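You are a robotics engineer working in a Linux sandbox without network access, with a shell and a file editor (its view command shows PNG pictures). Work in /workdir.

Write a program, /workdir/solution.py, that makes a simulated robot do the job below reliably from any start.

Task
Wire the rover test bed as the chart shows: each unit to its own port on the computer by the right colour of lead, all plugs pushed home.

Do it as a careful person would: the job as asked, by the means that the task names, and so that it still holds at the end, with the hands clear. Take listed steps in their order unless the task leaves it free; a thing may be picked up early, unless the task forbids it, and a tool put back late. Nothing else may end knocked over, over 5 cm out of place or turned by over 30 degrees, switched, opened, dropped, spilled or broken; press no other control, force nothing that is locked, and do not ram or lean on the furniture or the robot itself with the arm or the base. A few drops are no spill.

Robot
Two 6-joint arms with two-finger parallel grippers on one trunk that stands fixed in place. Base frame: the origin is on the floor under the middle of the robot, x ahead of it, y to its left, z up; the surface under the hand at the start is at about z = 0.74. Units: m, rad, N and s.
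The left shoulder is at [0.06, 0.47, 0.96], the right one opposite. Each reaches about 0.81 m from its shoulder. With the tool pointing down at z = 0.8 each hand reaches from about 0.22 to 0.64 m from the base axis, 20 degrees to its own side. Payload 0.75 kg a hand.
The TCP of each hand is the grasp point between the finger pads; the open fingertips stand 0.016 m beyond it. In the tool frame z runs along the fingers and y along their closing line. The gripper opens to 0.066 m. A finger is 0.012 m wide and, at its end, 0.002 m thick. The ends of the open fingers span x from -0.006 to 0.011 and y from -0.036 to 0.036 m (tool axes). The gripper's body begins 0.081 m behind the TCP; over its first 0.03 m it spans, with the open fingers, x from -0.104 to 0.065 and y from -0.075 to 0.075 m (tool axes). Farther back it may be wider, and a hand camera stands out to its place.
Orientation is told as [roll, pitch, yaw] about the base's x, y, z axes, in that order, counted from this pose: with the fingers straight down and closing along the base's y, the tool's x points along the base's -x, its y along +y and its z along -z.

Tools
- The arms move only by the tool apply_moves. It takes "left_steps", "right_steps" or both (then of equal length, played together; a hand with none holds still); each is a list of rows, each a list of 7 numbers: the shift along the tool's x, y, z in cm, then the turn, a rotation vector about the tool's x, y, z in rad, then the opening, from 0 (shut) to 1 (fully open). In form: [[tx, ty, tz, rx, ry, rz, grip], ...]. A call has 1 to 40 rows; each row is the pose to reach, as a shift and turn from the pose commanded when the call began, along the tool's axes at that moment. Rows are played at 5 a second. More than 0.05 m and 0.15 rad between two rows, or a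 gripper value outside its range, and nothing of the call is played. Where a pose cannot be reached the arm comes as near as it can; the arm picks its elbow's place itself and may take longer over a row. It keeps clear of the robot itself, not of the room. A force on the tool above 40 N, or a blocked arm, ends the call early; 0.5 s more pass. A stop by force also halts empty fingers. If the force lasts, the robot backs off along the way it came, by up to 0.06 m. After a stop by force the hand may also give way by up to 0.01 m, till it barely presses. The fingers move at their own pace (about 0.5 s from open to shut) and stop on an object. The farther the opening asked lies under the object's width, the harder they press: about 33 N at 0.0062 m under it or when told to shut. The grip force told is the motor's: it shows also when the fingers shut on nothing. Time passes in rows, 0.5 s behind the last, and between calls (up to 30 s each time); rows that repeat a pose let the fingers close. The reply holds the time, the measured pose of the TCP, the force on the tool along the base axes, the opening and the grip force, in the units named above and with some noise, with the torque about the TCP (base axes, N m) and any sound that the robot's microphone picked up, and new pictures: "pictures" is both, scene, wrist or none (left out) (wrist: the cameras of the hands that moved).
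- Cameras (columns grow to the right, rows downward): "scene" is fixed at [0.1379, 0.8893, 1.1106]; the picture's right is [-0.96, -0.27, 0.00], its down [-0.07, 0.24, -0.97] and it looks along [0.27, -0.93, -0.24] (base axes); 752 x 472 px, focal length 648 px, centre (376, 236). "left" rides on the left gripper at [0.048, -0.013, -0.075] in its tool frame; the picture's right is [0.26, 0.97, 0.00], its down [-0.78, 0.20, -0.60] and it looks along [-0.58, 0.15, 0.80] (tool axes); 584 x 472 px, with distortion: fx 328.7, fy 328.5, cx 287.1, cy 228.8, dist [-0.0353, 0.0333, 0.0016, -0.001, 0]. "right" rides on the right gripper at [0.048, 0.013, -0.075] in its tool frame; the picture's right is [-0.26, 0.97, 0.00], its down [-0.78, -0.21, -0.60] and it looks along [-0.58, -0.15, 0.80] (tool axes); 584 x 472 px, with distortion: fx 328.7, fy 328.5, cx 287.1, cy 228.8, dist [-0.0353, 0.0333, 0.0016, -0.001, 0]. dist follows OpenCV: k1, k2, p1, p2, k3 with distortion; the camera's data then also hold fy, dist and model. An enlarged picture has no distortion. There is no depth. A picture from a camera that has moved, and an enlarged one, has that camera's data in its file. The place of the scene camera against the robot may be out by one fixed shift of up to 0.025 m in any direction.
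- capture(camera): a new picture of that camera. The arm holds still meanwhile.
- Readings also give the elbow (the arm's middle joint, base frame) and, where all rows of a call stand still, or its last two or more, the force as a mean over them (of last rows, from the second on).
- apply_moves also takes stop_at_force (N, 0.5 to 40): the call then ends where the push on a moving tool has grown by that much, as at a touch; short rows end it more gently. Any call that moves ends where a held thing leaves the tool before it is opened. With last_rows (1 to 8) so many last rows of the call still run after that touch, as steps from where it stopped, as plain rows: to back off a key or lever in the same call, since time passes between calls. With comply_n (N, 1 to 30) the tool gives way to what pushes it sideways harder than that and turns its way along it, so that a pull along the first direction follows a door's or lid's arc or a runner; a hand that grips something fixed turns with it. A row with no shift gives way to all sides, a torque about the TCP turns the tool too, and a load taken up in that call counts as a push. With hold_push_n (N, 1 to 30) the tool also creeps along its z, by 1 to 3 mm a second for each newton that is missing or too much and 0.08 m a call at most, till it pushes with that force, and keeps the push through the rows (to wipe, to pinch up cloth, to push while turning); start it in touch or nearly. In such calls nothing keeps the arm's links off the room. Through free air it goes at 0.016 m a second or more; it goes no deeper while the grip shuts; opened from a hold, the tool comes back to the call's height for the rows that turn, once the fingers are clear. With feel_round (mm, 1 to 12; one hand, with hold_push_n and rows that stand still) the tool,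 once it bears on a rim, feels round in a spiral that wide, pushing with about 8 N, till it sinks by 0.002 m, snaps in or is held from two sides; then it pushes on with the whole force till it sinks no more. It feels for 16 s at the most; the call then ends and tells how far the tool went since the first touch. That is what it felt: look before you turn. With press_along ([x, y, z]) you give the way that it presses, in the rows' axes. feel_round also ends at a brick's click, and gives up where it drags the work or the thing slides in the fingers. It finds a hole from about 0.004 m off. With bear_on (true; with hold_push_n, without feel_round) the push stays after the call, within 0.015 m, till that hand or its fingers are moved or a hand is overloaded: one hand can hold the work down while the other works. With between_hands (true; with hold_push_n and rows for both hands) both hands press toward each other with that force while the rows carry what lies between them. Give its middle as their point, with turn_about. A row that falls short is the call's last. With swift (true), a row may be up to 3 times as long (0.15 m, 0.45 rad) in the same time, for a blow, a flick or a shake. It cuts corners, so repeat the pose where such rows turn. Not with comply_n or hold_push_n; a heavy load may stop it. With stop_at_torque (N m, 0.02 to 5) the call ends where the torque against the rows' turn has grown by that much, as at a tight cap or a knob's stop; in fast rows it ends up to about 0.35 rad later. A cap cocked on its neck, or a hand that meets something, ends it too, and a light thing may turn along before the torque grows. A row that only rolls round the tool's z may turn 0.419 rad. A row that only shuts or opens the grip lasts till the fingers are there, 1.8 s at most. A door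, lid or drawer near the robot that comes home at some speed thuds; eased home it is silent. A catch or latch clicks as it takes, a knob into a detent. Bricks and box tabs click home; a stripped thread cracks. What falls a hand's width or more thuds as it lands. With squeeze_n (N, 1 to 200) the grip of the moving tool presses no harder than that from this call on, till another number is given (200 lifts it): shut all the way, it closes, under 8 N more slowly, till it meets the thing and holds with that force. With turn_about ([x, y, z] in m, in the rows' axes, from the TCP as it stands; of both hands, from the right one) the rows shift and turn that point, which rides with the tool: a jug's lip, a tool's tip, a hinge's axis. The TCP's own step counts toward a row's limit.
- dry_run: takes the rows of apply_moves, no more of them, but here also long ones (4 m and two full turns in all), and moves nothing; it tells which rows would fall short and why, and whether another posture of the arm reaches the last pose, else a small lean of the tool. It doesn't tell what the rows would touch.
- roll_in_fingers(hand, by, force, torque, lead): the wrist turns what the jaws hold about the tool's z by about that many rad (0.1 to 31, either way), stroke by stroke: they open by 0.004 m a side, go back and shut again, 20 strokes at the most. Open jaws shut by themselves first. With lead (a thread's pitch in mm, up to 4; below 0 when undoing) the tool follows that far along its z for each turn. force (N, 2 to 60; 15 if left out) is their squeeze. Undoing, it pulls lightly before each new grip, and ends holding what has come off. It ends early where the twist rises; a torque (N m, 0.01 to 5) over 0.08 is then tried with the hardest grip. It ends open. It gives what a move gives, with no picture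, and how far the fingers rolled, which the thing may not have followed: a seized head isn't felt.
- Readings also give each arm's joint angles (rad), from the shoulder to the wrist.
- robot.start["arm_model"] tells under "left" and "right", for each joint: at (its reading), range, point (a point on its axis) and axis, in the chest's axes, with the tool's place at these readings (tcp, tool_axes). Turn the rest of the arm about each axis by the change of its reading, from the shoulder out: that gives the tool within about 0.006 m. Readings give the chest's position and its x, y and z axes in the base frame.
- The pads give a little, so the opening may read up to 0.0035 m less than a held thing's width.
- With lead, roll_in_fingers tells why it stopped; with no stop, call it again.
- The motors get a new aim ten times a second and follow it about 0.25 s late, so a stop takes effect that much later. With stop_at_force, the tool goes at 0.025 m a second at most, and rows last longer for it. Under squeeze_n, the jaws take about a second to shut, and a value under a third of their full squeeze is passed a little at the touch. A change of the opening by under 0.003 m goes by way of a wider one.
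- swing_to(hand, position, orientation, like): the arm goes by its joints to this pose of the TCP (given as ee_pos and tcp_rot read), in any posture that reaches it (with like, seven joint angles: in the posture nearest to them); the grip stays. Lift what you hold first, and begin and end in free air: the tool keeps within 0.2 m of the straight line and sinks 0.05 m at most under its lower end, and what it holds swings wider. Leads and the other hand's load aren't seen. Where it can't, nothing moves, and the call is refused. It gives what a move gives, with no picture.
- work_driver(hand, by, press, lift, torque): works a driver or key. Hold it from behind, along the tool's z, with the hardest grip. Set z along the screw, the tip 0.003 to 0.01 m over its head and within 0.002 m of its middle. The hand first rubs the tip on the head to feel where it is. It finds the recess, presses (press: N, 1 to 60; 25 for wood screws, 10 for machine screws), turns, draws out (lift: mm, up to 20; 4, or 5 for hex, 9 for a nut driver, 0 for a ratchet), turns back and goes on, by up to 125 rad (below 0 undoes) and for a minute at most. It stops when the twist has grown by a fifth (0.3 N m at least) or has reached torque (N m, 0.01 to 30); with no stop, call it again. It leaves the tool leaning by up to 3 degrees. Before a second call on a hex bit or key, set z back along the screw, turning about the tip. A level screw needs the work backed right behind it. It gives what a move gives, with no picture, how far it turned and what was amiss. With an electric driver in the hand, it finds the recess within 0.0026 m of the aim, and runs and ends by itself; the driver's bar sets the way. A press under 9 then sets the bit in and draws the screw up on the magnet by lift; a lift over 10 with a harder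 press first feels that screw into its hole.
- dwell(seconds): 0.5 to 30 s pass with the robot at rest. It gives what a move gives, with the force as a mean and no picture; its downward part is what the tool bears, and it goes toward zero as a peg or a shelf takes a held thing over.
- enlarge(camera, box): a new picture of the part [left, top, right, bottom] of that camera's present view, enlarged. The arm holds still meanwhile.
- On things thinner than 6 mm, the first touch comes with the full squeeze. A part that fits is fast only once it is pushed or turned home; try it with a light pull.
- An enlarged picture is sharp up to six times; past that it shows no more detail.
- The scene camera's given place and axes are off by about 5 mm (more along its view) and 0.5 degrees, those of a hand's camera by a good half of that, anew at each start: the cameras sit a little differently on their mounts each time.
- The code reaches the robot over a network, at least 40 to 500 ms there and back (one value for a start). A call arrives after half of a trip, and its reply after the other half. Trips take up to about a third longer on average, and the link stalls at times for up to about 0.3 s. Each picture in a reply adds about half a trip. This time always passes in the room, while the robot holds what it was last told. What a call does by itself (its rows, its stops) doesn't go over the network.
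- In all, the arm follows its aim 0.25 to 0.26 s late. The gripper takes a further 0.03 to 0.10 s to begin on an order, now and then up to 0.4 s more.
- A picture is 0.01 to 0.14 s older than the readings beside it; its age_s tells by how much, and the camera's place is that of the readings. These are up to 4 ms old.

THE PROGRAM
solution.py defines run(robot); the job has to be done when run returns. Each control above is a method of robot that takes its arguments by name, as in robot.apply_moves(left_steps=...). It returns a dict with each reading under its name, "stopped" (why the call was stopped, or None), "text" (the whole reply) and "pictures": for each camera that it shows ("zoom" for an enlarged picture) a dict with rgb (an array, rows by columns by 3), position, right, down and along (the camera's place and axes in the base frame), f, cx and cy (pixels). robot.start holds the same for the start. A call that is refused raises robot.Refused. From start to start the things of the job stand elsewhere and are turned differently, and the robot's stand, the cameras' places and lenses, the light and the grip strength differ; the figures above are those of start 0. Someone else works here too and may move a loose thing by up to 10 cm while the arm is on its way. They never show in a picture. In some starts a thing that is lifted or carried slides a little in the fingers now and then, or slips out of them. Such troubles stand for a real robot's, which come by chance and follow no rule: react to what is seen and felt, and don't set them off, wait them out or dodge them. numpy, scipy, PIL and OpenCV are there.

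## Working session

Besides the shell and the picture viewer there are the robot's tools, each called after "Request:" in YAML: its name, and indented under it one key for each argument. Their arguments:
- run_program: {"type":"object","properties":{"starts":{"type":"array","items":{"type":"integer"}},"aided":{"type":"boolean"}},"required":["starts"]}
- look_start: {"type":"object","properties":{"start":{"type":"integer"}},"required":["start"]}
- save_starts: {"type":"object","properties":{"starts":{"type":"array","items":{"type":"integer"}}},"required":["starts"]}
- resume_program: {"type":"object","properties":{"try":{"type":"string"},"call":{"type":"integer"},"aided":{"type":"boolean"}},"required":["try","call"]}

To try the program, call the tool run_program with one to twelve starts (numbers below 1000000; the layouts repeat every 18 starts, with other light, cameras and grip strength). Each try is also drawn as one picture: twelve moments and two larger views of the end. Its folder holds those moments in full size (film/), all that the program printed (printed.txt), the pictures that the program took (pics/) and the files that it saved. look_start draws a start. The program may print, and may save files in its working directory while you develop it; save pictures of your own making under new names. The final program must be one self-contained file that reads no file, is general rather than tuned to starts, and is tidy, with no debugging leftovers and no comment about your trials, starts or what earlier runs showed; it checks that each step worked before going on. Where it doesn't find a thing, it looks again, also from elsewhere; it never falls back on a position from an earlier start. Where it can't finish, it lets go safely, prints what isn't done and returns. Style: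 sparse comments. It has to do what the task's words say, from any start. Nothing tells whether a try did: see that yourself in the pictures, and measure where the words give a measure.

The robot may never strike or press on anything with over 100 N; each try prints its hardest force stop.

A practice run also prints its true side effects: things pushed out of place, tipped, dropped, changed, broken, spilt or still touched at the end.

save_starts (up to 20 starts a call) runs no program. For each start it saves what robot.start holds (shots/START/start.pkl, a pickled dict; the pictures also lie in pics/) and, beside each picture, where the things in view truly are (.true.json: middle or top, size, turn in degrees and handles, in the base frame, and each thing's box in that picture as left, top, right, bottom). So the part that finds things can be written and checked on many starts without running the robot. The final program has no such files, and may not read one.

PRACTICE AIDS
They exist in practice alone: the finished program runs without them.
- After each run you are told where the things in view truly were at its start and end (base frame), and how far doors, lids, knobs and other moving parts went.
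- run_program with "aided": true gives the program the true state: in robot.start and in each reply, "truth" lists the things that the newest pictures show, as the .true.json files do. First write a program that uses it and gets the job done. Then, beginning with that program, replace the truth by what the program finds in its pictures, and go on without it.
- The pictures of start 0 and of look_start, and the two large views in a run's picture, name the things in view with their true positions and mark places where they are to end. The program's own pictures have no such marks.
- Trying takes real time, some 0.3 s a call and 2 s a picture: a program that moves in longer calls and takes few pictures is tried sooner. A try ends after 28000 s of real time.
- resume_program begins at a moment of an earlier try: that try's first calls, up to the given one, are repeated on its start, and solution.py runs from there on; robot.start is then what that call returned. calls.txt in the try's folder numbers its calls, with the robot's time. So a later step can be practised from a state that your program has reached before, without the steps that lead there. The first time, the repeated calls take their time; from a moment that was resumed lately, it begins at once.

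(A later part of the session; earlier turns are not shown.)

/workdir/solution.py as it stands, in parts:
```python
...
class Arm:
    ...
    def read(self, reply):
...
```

Request:
run_program:
  starts: [544,545,546,550,551,553,554,90003,90008,90009,90000,90007]

```text
start 544: the program ran to its end; ended at 535 s after 354 calls; force stops 0; side effects: none; picture: runs/047_start544/film.png
truly, at the start (base frame, m): blue lead middle [0.381, 0.017, 0.743]; blue plug middle [0.487, 0.074, 0.747], turned -94.0 degrees; blue plug middle [0.478, -0.056, 0.747], turned -94.0 degrees; red lead middle [0.345, 0.218, 0.743]; red plug middle [0.432, 0.299, 0.747], turned -80.0 degrees; red plug middle [0.455, 0.171, 0.747], turned -80.0 degrees; green lead middle [0.284, -0.148, 0.743]; green plug middle [0.325, -0.036, 0.747], turned -53.0 degrees; green plug middle [0.403, -0.141, 0.747], turned -53.0 degrees; yellow lead middle [0.277, 0.157, 0.744]; yellow plug middle [0.377, 0.224, 0.747], turned -89.0 degrees; yellow plug middle [0.378, 0.094, 0.747], turned -89.0 degrees
truly, at the end (base frame, m): blue lead middle [0.422, 0.203, 0.76]; blue plug middle [0.522, 0.26, 0.78], turned -90.0 degrees; blue plug middle [0.522, 0.149, 0.78], turned -90.0 degrees; red lead middle [0.447, 0.239, 0.771]; red plug middle [0.521, 0.375, 0.78], turned -90.0 degrees; red plug middle [0.521, 0.103, 0.78], turned -90.0 degrees; green lead middle [0.449, -0.079, 0.766]; green plug middle [0.52, 0.057, 0.78], turned -90.0 degrees; green plug middle [0.52, -0.215, 0.78], turned -90.0 degrees; yellow lead middle [0.422, -0.044, 0.761]; yellow plug middle [0.521, 0.011, 0.78], turned -90.0 degrees; yellow plug middle [0.521, -0.1, 0.78], turned -89.0 degrees
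All eight plugs are home.

start 545: the program ran to its end; ended at 499 s after 336 calls; force stops 0; side effects: none; picture: runs/047_start545/film.png
truly, at the start (base frame, m): blue lead middle [0.329, -0.165, 0.744]; blue plug middle [0.402, -0.068, 0.747], turned -70.0 degrees; blue plug middle [0.447, -0.19, 0.747], turned -69.0 degrees; red lead middle [0.28, 0.11, 0.743]; red plug middle [0.357, 0.202, 0.747], turned -73.0 degrees; red plug middle [0.395, 0.078, 0.747], turned -73.0 degrees; green lead middle [0.375, -0.314, 0.743]; green plug middle [0.469, -0.24, 0.747], turned -85.0 degrees; green plug middle [0.481, -0.37, 0.747], turned -85.0 degrees; yellow lead middle [0.361, -0.063, 0.743]; yellow plug middle [0.448, 0.019, 0.747], turned -80.0 degrees; yellow plug middle [0.471, -0.109, 0.747], turned -80.0 degrees
truly, at the end (base frame, m): blue lead middle [0.422, 0.103, 0.761]; blue plug middle [0.523, 0.16, 0.78], turned -90.0 degrees; blue plug middle [0.522, 0.049, 0.781], turned -90.0 degrees; red lead middle [0.448, 0.139, 0.766]; red plug middle [0.521, 0.275, 0.78], turned -90.0 degrees; red plug middle [0.521, 0.003, 0.78], turned -90.0 degrees; green lead middle [0.447, -0.179, 0.771]; green plug middle [0.52, -0.044, 0.78], turned -89.0 degrees; green plug middle [0.521, -0.315, 0.78], turned -90.0 degrees; yellow lead middle [0.422, -0.144, 0.76]; yellow plug middle [0.521, -0.089, 0.78], turned -90.0 degrees; yellow plug middle [0.521, -0.2, 0.78], turned -90.0 degrees
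All eight plugs are home.

start 546: the program ran to its end; ended at 445 s after 283 calls; force stops 0; side effects: none; picture: runs/047_start546/film.png
truly, at the start (base frame, m): blue lead middle [0.331, -0.073, 0.743]; blue plug middle [0.417, 0.011, 0.747], turned -79.0 degrees; blue plug middle [0.445, -0.116, 0.747], turned -78.0 degrees; red lead middle [0.343, 0.216, 0.743]; red plug middle [0.438, 0.289, 0.747], turned -85.0 degrees; red plug middle [0.448, 0.159, 0.747], turned -85.0 degrees; green lead middle [0.296, -0.231, 0.743]; green plug middle [0.408, -0.191, 0.747], turned -104.0 degrees; green plug middle [0.377, -0.317, 0.747], turned -104.0 degrees; yellow lead middle [0.279, -0.037, 0.744]; yellow plug middle [0.333, 0.063, 0.747], turned -64.0 degrees; yellow plug middle [0.4, -0.039, 0.747], turned -62.0 degrees
truly, at the end (base frame, m): blue lead middle [0.372, 0.155, 0.761]; blue plug middle [0.472, 0.21, 0.78], turned -91.0 degrees; blue plug middle [0.472, 0.099, 0.78], turned -90.0 degrees; red lead middle [0.397, 0.189, 0.769]; red plug middle [0.471, 0.325, 0.78], turned -90.0 degrees; red plug middle [0.471, 0.053, 0.78], turned -90.0 degrees; green lead middle [0.397, -0.13, 0.772]; green plug middle [0.47, 0.006, 0.781], turned -88.0 degrees; green plug middle [0.47, -0.265, 0.781], turned -90.0 degrees; yellow lead middle [0.372, -0.096, 0.76]; yellow plug middle [0.471, -0.039, 0.78], turned -90.0 degrees; yellow plug middle [0.47, -0.15, 0.78], turned -89.0 degrees
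All eight plugs are home.

start 550: the program ran to its end; ended at 477 s after 319 calls; force stops 0; side effects: none; picture: runs/047_start550/film.png
truly, at the start (base frame, m): blue lead middle [0.382, -0.108, 0.743]; blue plug middle [0.425, 0.005, 0.747], turned -53.0 degrees; blue plug middle [0.503, -0.099, 0.747], turned -53.0 degrees; red lead middle [0.335, 0.378, 0.743]; red plug middle [0.455, 0.381, 0.747], turned -122.0 degrees; red plug middle [0.386, 0.27, 0.747], turned -122.0 degrees; green lead middle [0.265, -0.264, 0.743]; green plug middle [0.353, -0.183, 0.747], turned -80.0 degrees; green plug middle [0.375, -0.311, 0.747], turned -80.0 degrees; yellow lead middle [0.302, 0.074, 0.743]; yellow plug middle [0.359, 0.179, 0.747], turned -62.0 degrees; yellow plug middle [0.421, 0.065, 0.747], turned -62.0 degrees
truly, at the end (base frame, m): blue lead middle [0.422, 0.155, 0.76]; blue plug middle [0.522, 0.21, 0.78], turned -90.0 degrees; blue plug middle [0.522, 0.099, 0.78], turned -90.0 degrees; red lead middle [0.447, 0.189, 0.771]; red plug middle [0.521, 0.325, 0.78], turned -90.0 degrees; red plug middle [0.521, 0.053, 0.78], turned -90.0 degrees; green lead middle [0.447, -0.129, 0.771]; green plug middle [0.521, 0.007, 0.78], turned -90.0 degrees; green plug middle [0.52, -0.264, 0.78], turned -91.0 degrees; yellow lead middle [0.422, -0.094, 0.76]; yellow plug middle [0.521, -0.039, 0.78], turned -90.0 degrees; yellow plug middle [0.521, -0.15, 0.78], turned -90.0 degrees
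All eight plugs are home.

start 551: the program ran to its end; ended at 590 s after 335 calls; force stops 0; side effects: none; picture: runs/047_start551/film.png
truly, at the start (base frame, m): blue lead middle [0.397, -0.046, 0.743]; blue plug middle [0.493, 0.016, 0.747], turned -84.0 degrees; blue plug middle [0.506, -0.114, 0.747], turned -84.0 degrees; red lead middle [0.338, 0.387, 0.743]; red plug middle [0.411, 0.482, 0.747], turned -71.0 degrees; red plug middle [0.454, 0.359, 0.747], turned -71.0 degrees; green lead middle [0.348, -0.222, 0.743]; green plug middle [0.412, -0.122, 0.747], turned -65.0 degrees; green plug middle [0.466, -0.24, 0.747], turned -65.0 degrees; yellow lead middle [0.39, 0.167, 0.743]; yellow plug middle [0.504, 0.206, 0.747], turned -104.0 degrees; yellow plug middle [0.472, 0.079, 0.747], turned -104.0 degrees
truly, at the end (base frame, m): blue lead middle [0.422, 0.269, 0.761]; blue plug middle [0.522, 0.31, 0.78], turned -90.0 degrees; blue plug middle [0.522, 0.199, 0.78], turned -91.0 degrees; red lead middle [0.447, 0.289, 0.771]; red plug middle [0.52, 0.425, 0.781], turned -89.0 degrees; red plug middle [0.521, 0.153, 0.78], turned -90.0 degrees; green lead middle [0.447, -0.028, 0.772]; green plug middle [0.52, 0.107, 0.78], turned -89.0 degrees; green plug middle [0.52, -0.165, 0.781], turned -90.0 degrees; yellow lead middle [0.422, 0.006, 0.761]; yellow plug middle [0.52, 0.062, 0.781], turned -91.0 degrees; yellow plug middle [0.52, -0.05, 0.78], turned -89.0 degrees
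The red plug is not home in POWER on the computer.
All eight plugs are home.

start 553: the program ran to its end; ended at 609 s after 371 calls; force stops 0; side effects: none; picture: runs/047_start553/film.png
truly, at the start (base frame, m): blue lead middle [0.305, 0.046, 0.743]; blue plug middle [0.425, 0.056, 0.747], turned -118.0 degrees; blue plug middle [0.364, -0.059, 0.747], turned -118.0 degrees; red lead middle [0.324, 0.391, 0.743]; red plug middle [0.427, 0.452, 0.747], turned -93.0 degrees; red plug middle [0.422, 0.322, 0.747], turned -93.0 degrees; green lead middle [0.391, -0.156, 0.743]; green plug middle [0.504, -0.116, 0.747], turned -104.0 degrees; green plug middle [0.472, -0.243, 0.747], turned -104.0 degrees; yellow lead middle [0.334, 0.202, 0.743]; yellow plug middle [0.436, 0.265, 0.747], turned -91.0 degrees; yellow plug middle [0.433, 0.135, 0.747], turned -91.0 degrees
truly, at the end (base frame, m): blue lead middle [0.422, 0.205, 0.76]; blue plug middle [0.522, 0.26, 0.78], turned -90.0 degrees; blue plug middle [0.522, 0.149, 0.78], turned -91.0 degrees; red lead middle [0.447, 0.239, 0.771]; red plug middle [0.521, 0.375, 0.78], turned -90.0 degrees; red plug middle [0.521, 0.103, 0.78], turned -90.0 degrees; green lead middle [0.449, -0.078, 0.766]; green plug middle [0.52, 0.057, 0.78], turned -90.0 degrees; green plug middle [0.52, -0.215, 0.78], turned -91.0 degrees; yellow lead middle [0.422, -0.042, 0.761]; yellow plug middle [0.52, 0.012, 0.781], turned -91.0 degrees; yellow plug middle [0.521, -0.1, 0.78], turned -90.0 degrees
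All eight plugs are home.

start 554: the program ran to its end; ended at 536 s after 353 calls; force stops 0; side effects: none; picture: runs/047_start554/film.png
truly, at the start (base frame, m): blue lead middle [0.379, -0.065, 0.744]; blue plug middle [0.463, 0.004, 0.747], turned -76.0 degrees; blue plug middle [0.495, -0.122, 0.747], turned -76.0 degrees; red lead middle [0.311, 0.185, 0.743]; red plug middle [0.357, 0.295, 0.747], turned -55.0 degrees; red plug middle [0.43, 0.188, 0.747], turned -55.0 degrees; green lead middle [0.327, -0.361, 0.743]; green plug middle [0.41, -0.275, 0.747], turned -77.0 degrees; green plug middle [0.439, -0.401, 0.747], turned -77.0 degrees; yellow lead middle [0.296, -0.088, 0.743]; yellow plug middle [0.387, -0.011, 0.747], turned -83.0 degrees; yellow plug middle [0.403, -0.14, 0.747], turned -83.0 degrees
truly, at the end (base frame, m): blue lead middle [0.425, 0.073, 0.761]; blue plug middle [0.522, 0.11, 0.78], turned -90.0 degrees; blue plug middle [0.523, -0.001, 0.78], turned -90.0 degrees; red lead middle [0.447, 0.089, 0.771]; red plug middle [0.521, 0.225, 0.78], turned -90.0 degrees; red plug middle [0.521, -0.047, 0.78], turned -90.0 degrees; green lead middle [0.447, -0.229, 0.772]; green plug middle [0.521, -0.093, 0.78], turned -90.0 degrees; green plug middle [0.521, -0.365, 0.78], turned -91.0 degrees; yellow lead middle [0.422, -0.195, 0.76]; yellow plug middle [0.521, -0.139, 0.78], turned -89.0 degrees; yellow plug middle [0.521, -0.25, 0.78], turned -90.0 degrees
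All eight plugs are home.

start 90003: the program ran to its end; ended at 568 s after 362 calls; force stops 0; side effects: none; picture: runs/047_start90003/film.png
truly, at the start (base frame, m): blue lead middle [0.357, 0.023, 0.743]; blue plug middle [0.455, 0.093, 0.747], turned -87.0 degrees; blue plug middle [0.462, -0.037, 0.747], turned -87.0 degrees; red lead middle [0.266, 0.374, 0.743]; red plug middle [0.344, 0.47, 0.747], turned -64.0 degrees; red plug middle [0.368, 0.365, 0.747], turned -57.0 degrees; green lead middle [0.25, -0.004, 0.742]; green plug middle [0.361, 0.04, 0.747], turned -102.0 degrees; green plug middle [0.335, -0.087, 0.747], turned -101.0 degrees; yellow lead middle [0.348, 0.252, 0.743]; yellow plug middle [0.461, 0.302, 0.747], turned -92.0 degrees; yellow plug middle [0.434, 0.179, 0.747], turned -96.0 degrees
truly, at the end (base frame, m): blue lead middle [0.429, 0.235, 0.758]; blue plug middle [0.522, 0.31, 0.78], turned -89.0 degrees; blue plug middle [0.522, 0.199, 0.78], turned -89.0 degrees; red lead middle [0.447, 0.289, 0.77]; red plug middle [0.521, 0.425, 0.78], turned -90.0 degrees; red plug middle [0.521, 0.153, 0.78], turned -91.0 degrees; green lead middle [0.447, -0.028, 0.771]; green plug middle [0.52, 0.107, 0.78], turned -89.0 degrees; green plug middle [0.52, -0.165, 0.781], turned -90.0 degrees; yellow lead middle [0.422, 0.009, 0.76]; yellow plug middle [0.521, 0.061, 0.78], turned -90.0 degrees; yellow plug middle [0.521, -0.05, 0.78], turned -90.0 degrees
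A step did not work: another lead came up with the plug.
All eight plugs are home.

start 90008: the program ran to its end; ended at 612 s after 363 calls; force stops 0; side effects: none; picture: runs/047_start90008/film.png
truly, at the start (base frame, m): blue lead middle [0.372, -0.136, 0.743]; blue plug middle [0.448, -0.064, 0.747], turned -71.0 degrees; blue plug middle [0.491, -0.187, 0.747], turned -71.0 degrees; red lead middle [0.26, 0.133, 0.743]; red plug middle [0.338, 0.224, 0.747], turned -73.0 degrees; red plug middle [0.376, 0.099, 0.747], turned -74.0 degrees; green lead middle [0.317, -0.15, 0.744]; green plug middle [0.438, -0.126, 0.747], turned -114.0 degrees; green plug middle [0.384, -0.245, 0.747], turned -114.0 degrees; yellow lead middle [0.265, 0.003, 0.743]; yellow plug middle [0.379, 0.042, 0.747], turned -104.0 degrees; yellow plug middle [0.347, -0.084, 0.747], turned -104.0 degrees
truly, at the end (base frame, m): blue lead middle [0.427, 0.089, 0.759]; blue plug middle [0.522, 0.16, 0.78], turned -89.0 degrees; blue plug middle [0.522, 0.048, 0.78], turned -87.0 degrees; red lead middle [0.449, 0.14, 0.763]; red plug middle [0.521, 0.275, 0.78], turned -89.0 degrees; red plug middle [0.521, 0.003, 0.78], turned -90.0 degrees; green lead middle [0.448, -0.177, 0.77]; green plug middle [0.521, -0.043, 0.78], turned -90.0 degrees; green plug middle [0.521, -0.315, 0.78], turned -91.0 degrees; yellow lead middle [0.422, -0.146, 0.759]; yellow plug middle [0.521, -0.089, 0.78], turned -90.0 degrees; yellow plug middle [0.521, -0.2, 0.779], turned -90.0 degrees
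The blue plug is not home in CAMERA on the computer.
All eight plugs are home.

start 90009: the program ran to its end; ended at 779 s after 497 calls; force stops 0; side effects: none; picture: runs/047_start90009/film.png
truly, at the start (base frame, m): blue lead middle [0.336, -0.146, 0.743]; blue plug middle [0.427, -0.066, 0.747], turned -81.0 degrees; blue plug middle [0.447, -0.194, 0.747], turned -81.0 degrees; red lead middle [0.387, 0.144, 0.744]; red plug middle [0.446, 0.246, 0.747], turned -67.0 degrees; red plug middle [0.511, 0.124, 0.747], turned -68.0 degrees; green lead middle [0.426, -0.44, 0.743]; green plug middle [0.471, -0.329, 0.747], turned -55.0 degrees; green plug middle [0.545, -0.436, 0.747], turned -55.0 degrees; yellow lead middle [0.351, 0.145, 0.743]; yellow plug middle [0.457, 0.193, 0.747], turned -99.0 degrees; yellow plug middle [0.443, 0.064, 0.747], turned -99.0 degrees
truly, at the end (base frame, m): blue lead middle [0.422, 0.103, 0.761]; blue plug middle [0.522, 0.16, 0.78], turned -90.0 degrees; blue plug middle [0.522, 0.049, 0.78], turned -90.0 degrees; red lead middle [0.448, 0.139, 0.767]; red plug middle [0.52, 0.275, 0.78], turned -90.0 degrees; red plug middle [0.521, 0.003, 0.78], turned -90.0 degrees; green lead middle [0.447, -0.179, 0.771]; green plug middle [0.52, -0.043, 0.78], turned -89.0 degrees; green plug middle [0.52, -0.314, 0.781], turned -91.0 degrees; yellow lead middle [0.422, -0.14, 0.759]; yellow plug middle [0.521, -0.089, 0.78], turned -90.0 degrees; yellow plug middle [0.521, -0.2, 0.78], turned -90.0 degrees
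A step did not work: another lead came up with the plug.
A step did not work: another lead came up with the plug.
A step did not work: another lead came up with the plug.
A step did not work: another lead came up with the plug.
A step did not work: another lead came up with the plug.
All eight plugs are home.

start 90000: the program ran to its end; ended at 389 s after 277 calls; force stops 0; side effects: none; picture: runs/047_start90000/film.png
truly, at the start (base frame, m): blue lead middle [0.254, -0.024, 0.746]; blue plug middle [0.343, 0.059, 0.747], turned -80.0 degrees; blue plug middle [0.367, -0.069, 0.747], turned -79.0 degrees; red lead middle [0.314, 0.266, 0.743]; red plug middle [0.426, 0.31, 0.747], turned -102.0 degrees; red plug middle [0.399, 0.182, 0.747], turned -102.0 degrees; green lead middle [0.324, -0.081, 0.743]; green plug middle [0.431, -0.028, 0.747], turned -97.0 degrees; green plug middle [0.415, -0.157, 0.747], turned -97.0 degrees; yellow lead middle [0.261, 0.072, 0.743]; yellow plug middle [0.358, 0.142, 0.747], turned -87.0 degrees; yellow plug middle [0.364, 0.012, 0.747], turned -87.0 degrees
truly, at the end (base frame, m): blue lead middle [0.372, 0.203, 0.761]; blue plug middle [0.472, 0.26, 0.78], turned -90.0 degrees; blue plug middle [0.472, 0.149, 0.78], turned -90.0 degrees; red lead middle [0.398, 0.238, 0.768]; red plug middle [0.47, 0.375, 0.78], turned -90.0 degrees; red plug middle [0.471, 0.103, 0.78], turned -90.0 degrees; green lead middle [0.399, -0.079, 0.766]; green plug middle [0.47, 0.057, 0.78], turned -89.0 degrees; green plug middle [0.47, -0.215, 0.78], turned -91.0 degrees; yellow lead middle [0.372, -0.045, 0.76]; yellow plug middle [0.471, 0.011, 0.78], turned -90.0 degrees; yellow plug middle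 [0.471, -0.1, 0.78], turned -90.0 degrees
All eight plugs are home.

start 90007: the program ran to its end; ended at 485 s after 299 calls; force stops 0; side effects: none; picture: runs/047_start90007/film.png
truly, at the start (base frame, m): blue lead middle [0.3, -0.064, 0.744]; blue plug middle [0.338, 0.06, 0.747], turned -48.0 degrees; blue plug middle [0.424, -0.069, 0.747], turned -57.0 degrees; red lead middle [0.364, 0.335, 0.743]; red plug middle [0.408, 0.446, 0.747], turned -54.0 degrees; red plug middle [0.483, 0.34, 0.747], turned -54.0 degrees; green lead middle [0.286, -0.067, 0.743]; green plug middle [0.399, -0.023, 0.747], turned -96.0 degrees; green plug middle [0.372, -0.148, 0.747], turned -101.0 degrees; yellow lead middle [0.346, 0.265, 0.744]; yellow plug middle [0.464, 0.279, 0.747], turned -117.0 degrees; yellow plug middle [0.408, 0.162, 0.747], turned -117.0 degrees
truly, at the end (base frame, m): blue lead middle [0.422, 0.202, 0.76]; blue plug middle [0.522, 0.26, 0.78], turned -90.0 degrees; blue plug middle [0.522, 0.149, 0.78], turned -90.0 degrees; red lead middle [0.447, 0.238, 0.771]; red plug middle [0.521, 0.375, 0.78], turned -90.0 degrees; red plug middle [0.521, 0.103, 0.78], turned -90.0 degrees; green lead middle [0.447, -0.078, 0.772]; green plug middle [0.52, 0.057, 0.78], turned -90.0 degrees; green plug middle [0.52, -0.215, 0.781], turned -90.0 degrees; yellow lead middle [0.422, -0.044, 0.76]; yellow plug middle [0.521, 0.011, 0.78], turned -90.0 degrees; yellow plug middle [0.521, -0.1, 0.78], turned -90.0 degrees
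All eight plugs are home.
```

View /workdir/runs/046_start543/film.png

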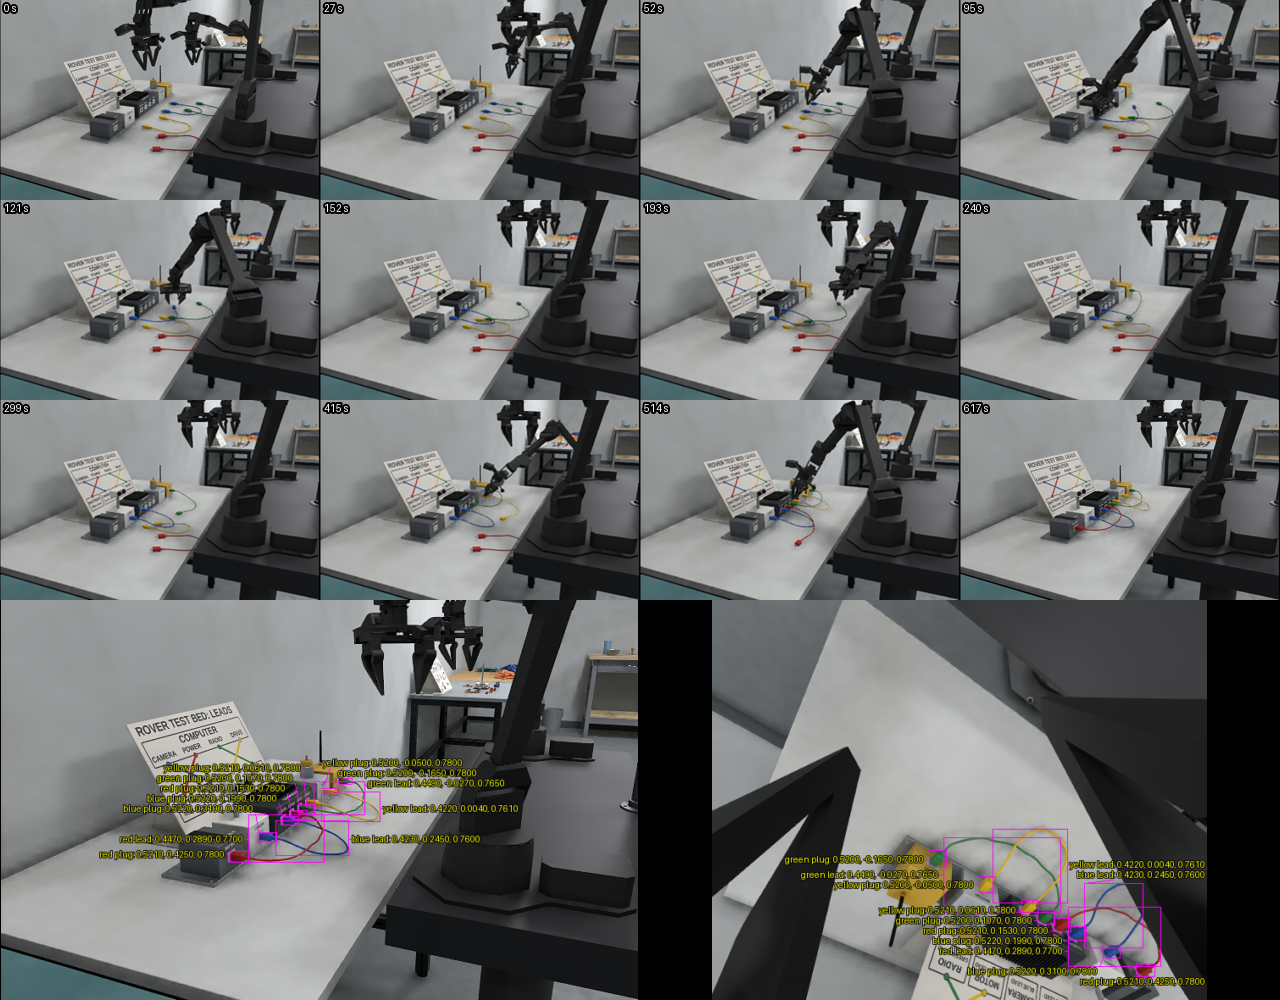

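```bash
cd /workdir && cmp solution.py dev/old046.py && echo same && python3 -c "import ast;ast.parse(open('solution.py').read());print('parses')" && wc -l solution.py && grep -n "open(\|imread\|imwrite\|np.load\|pickle\|truth" solution.py
```

```text
same
parses
1875 solution.py
```

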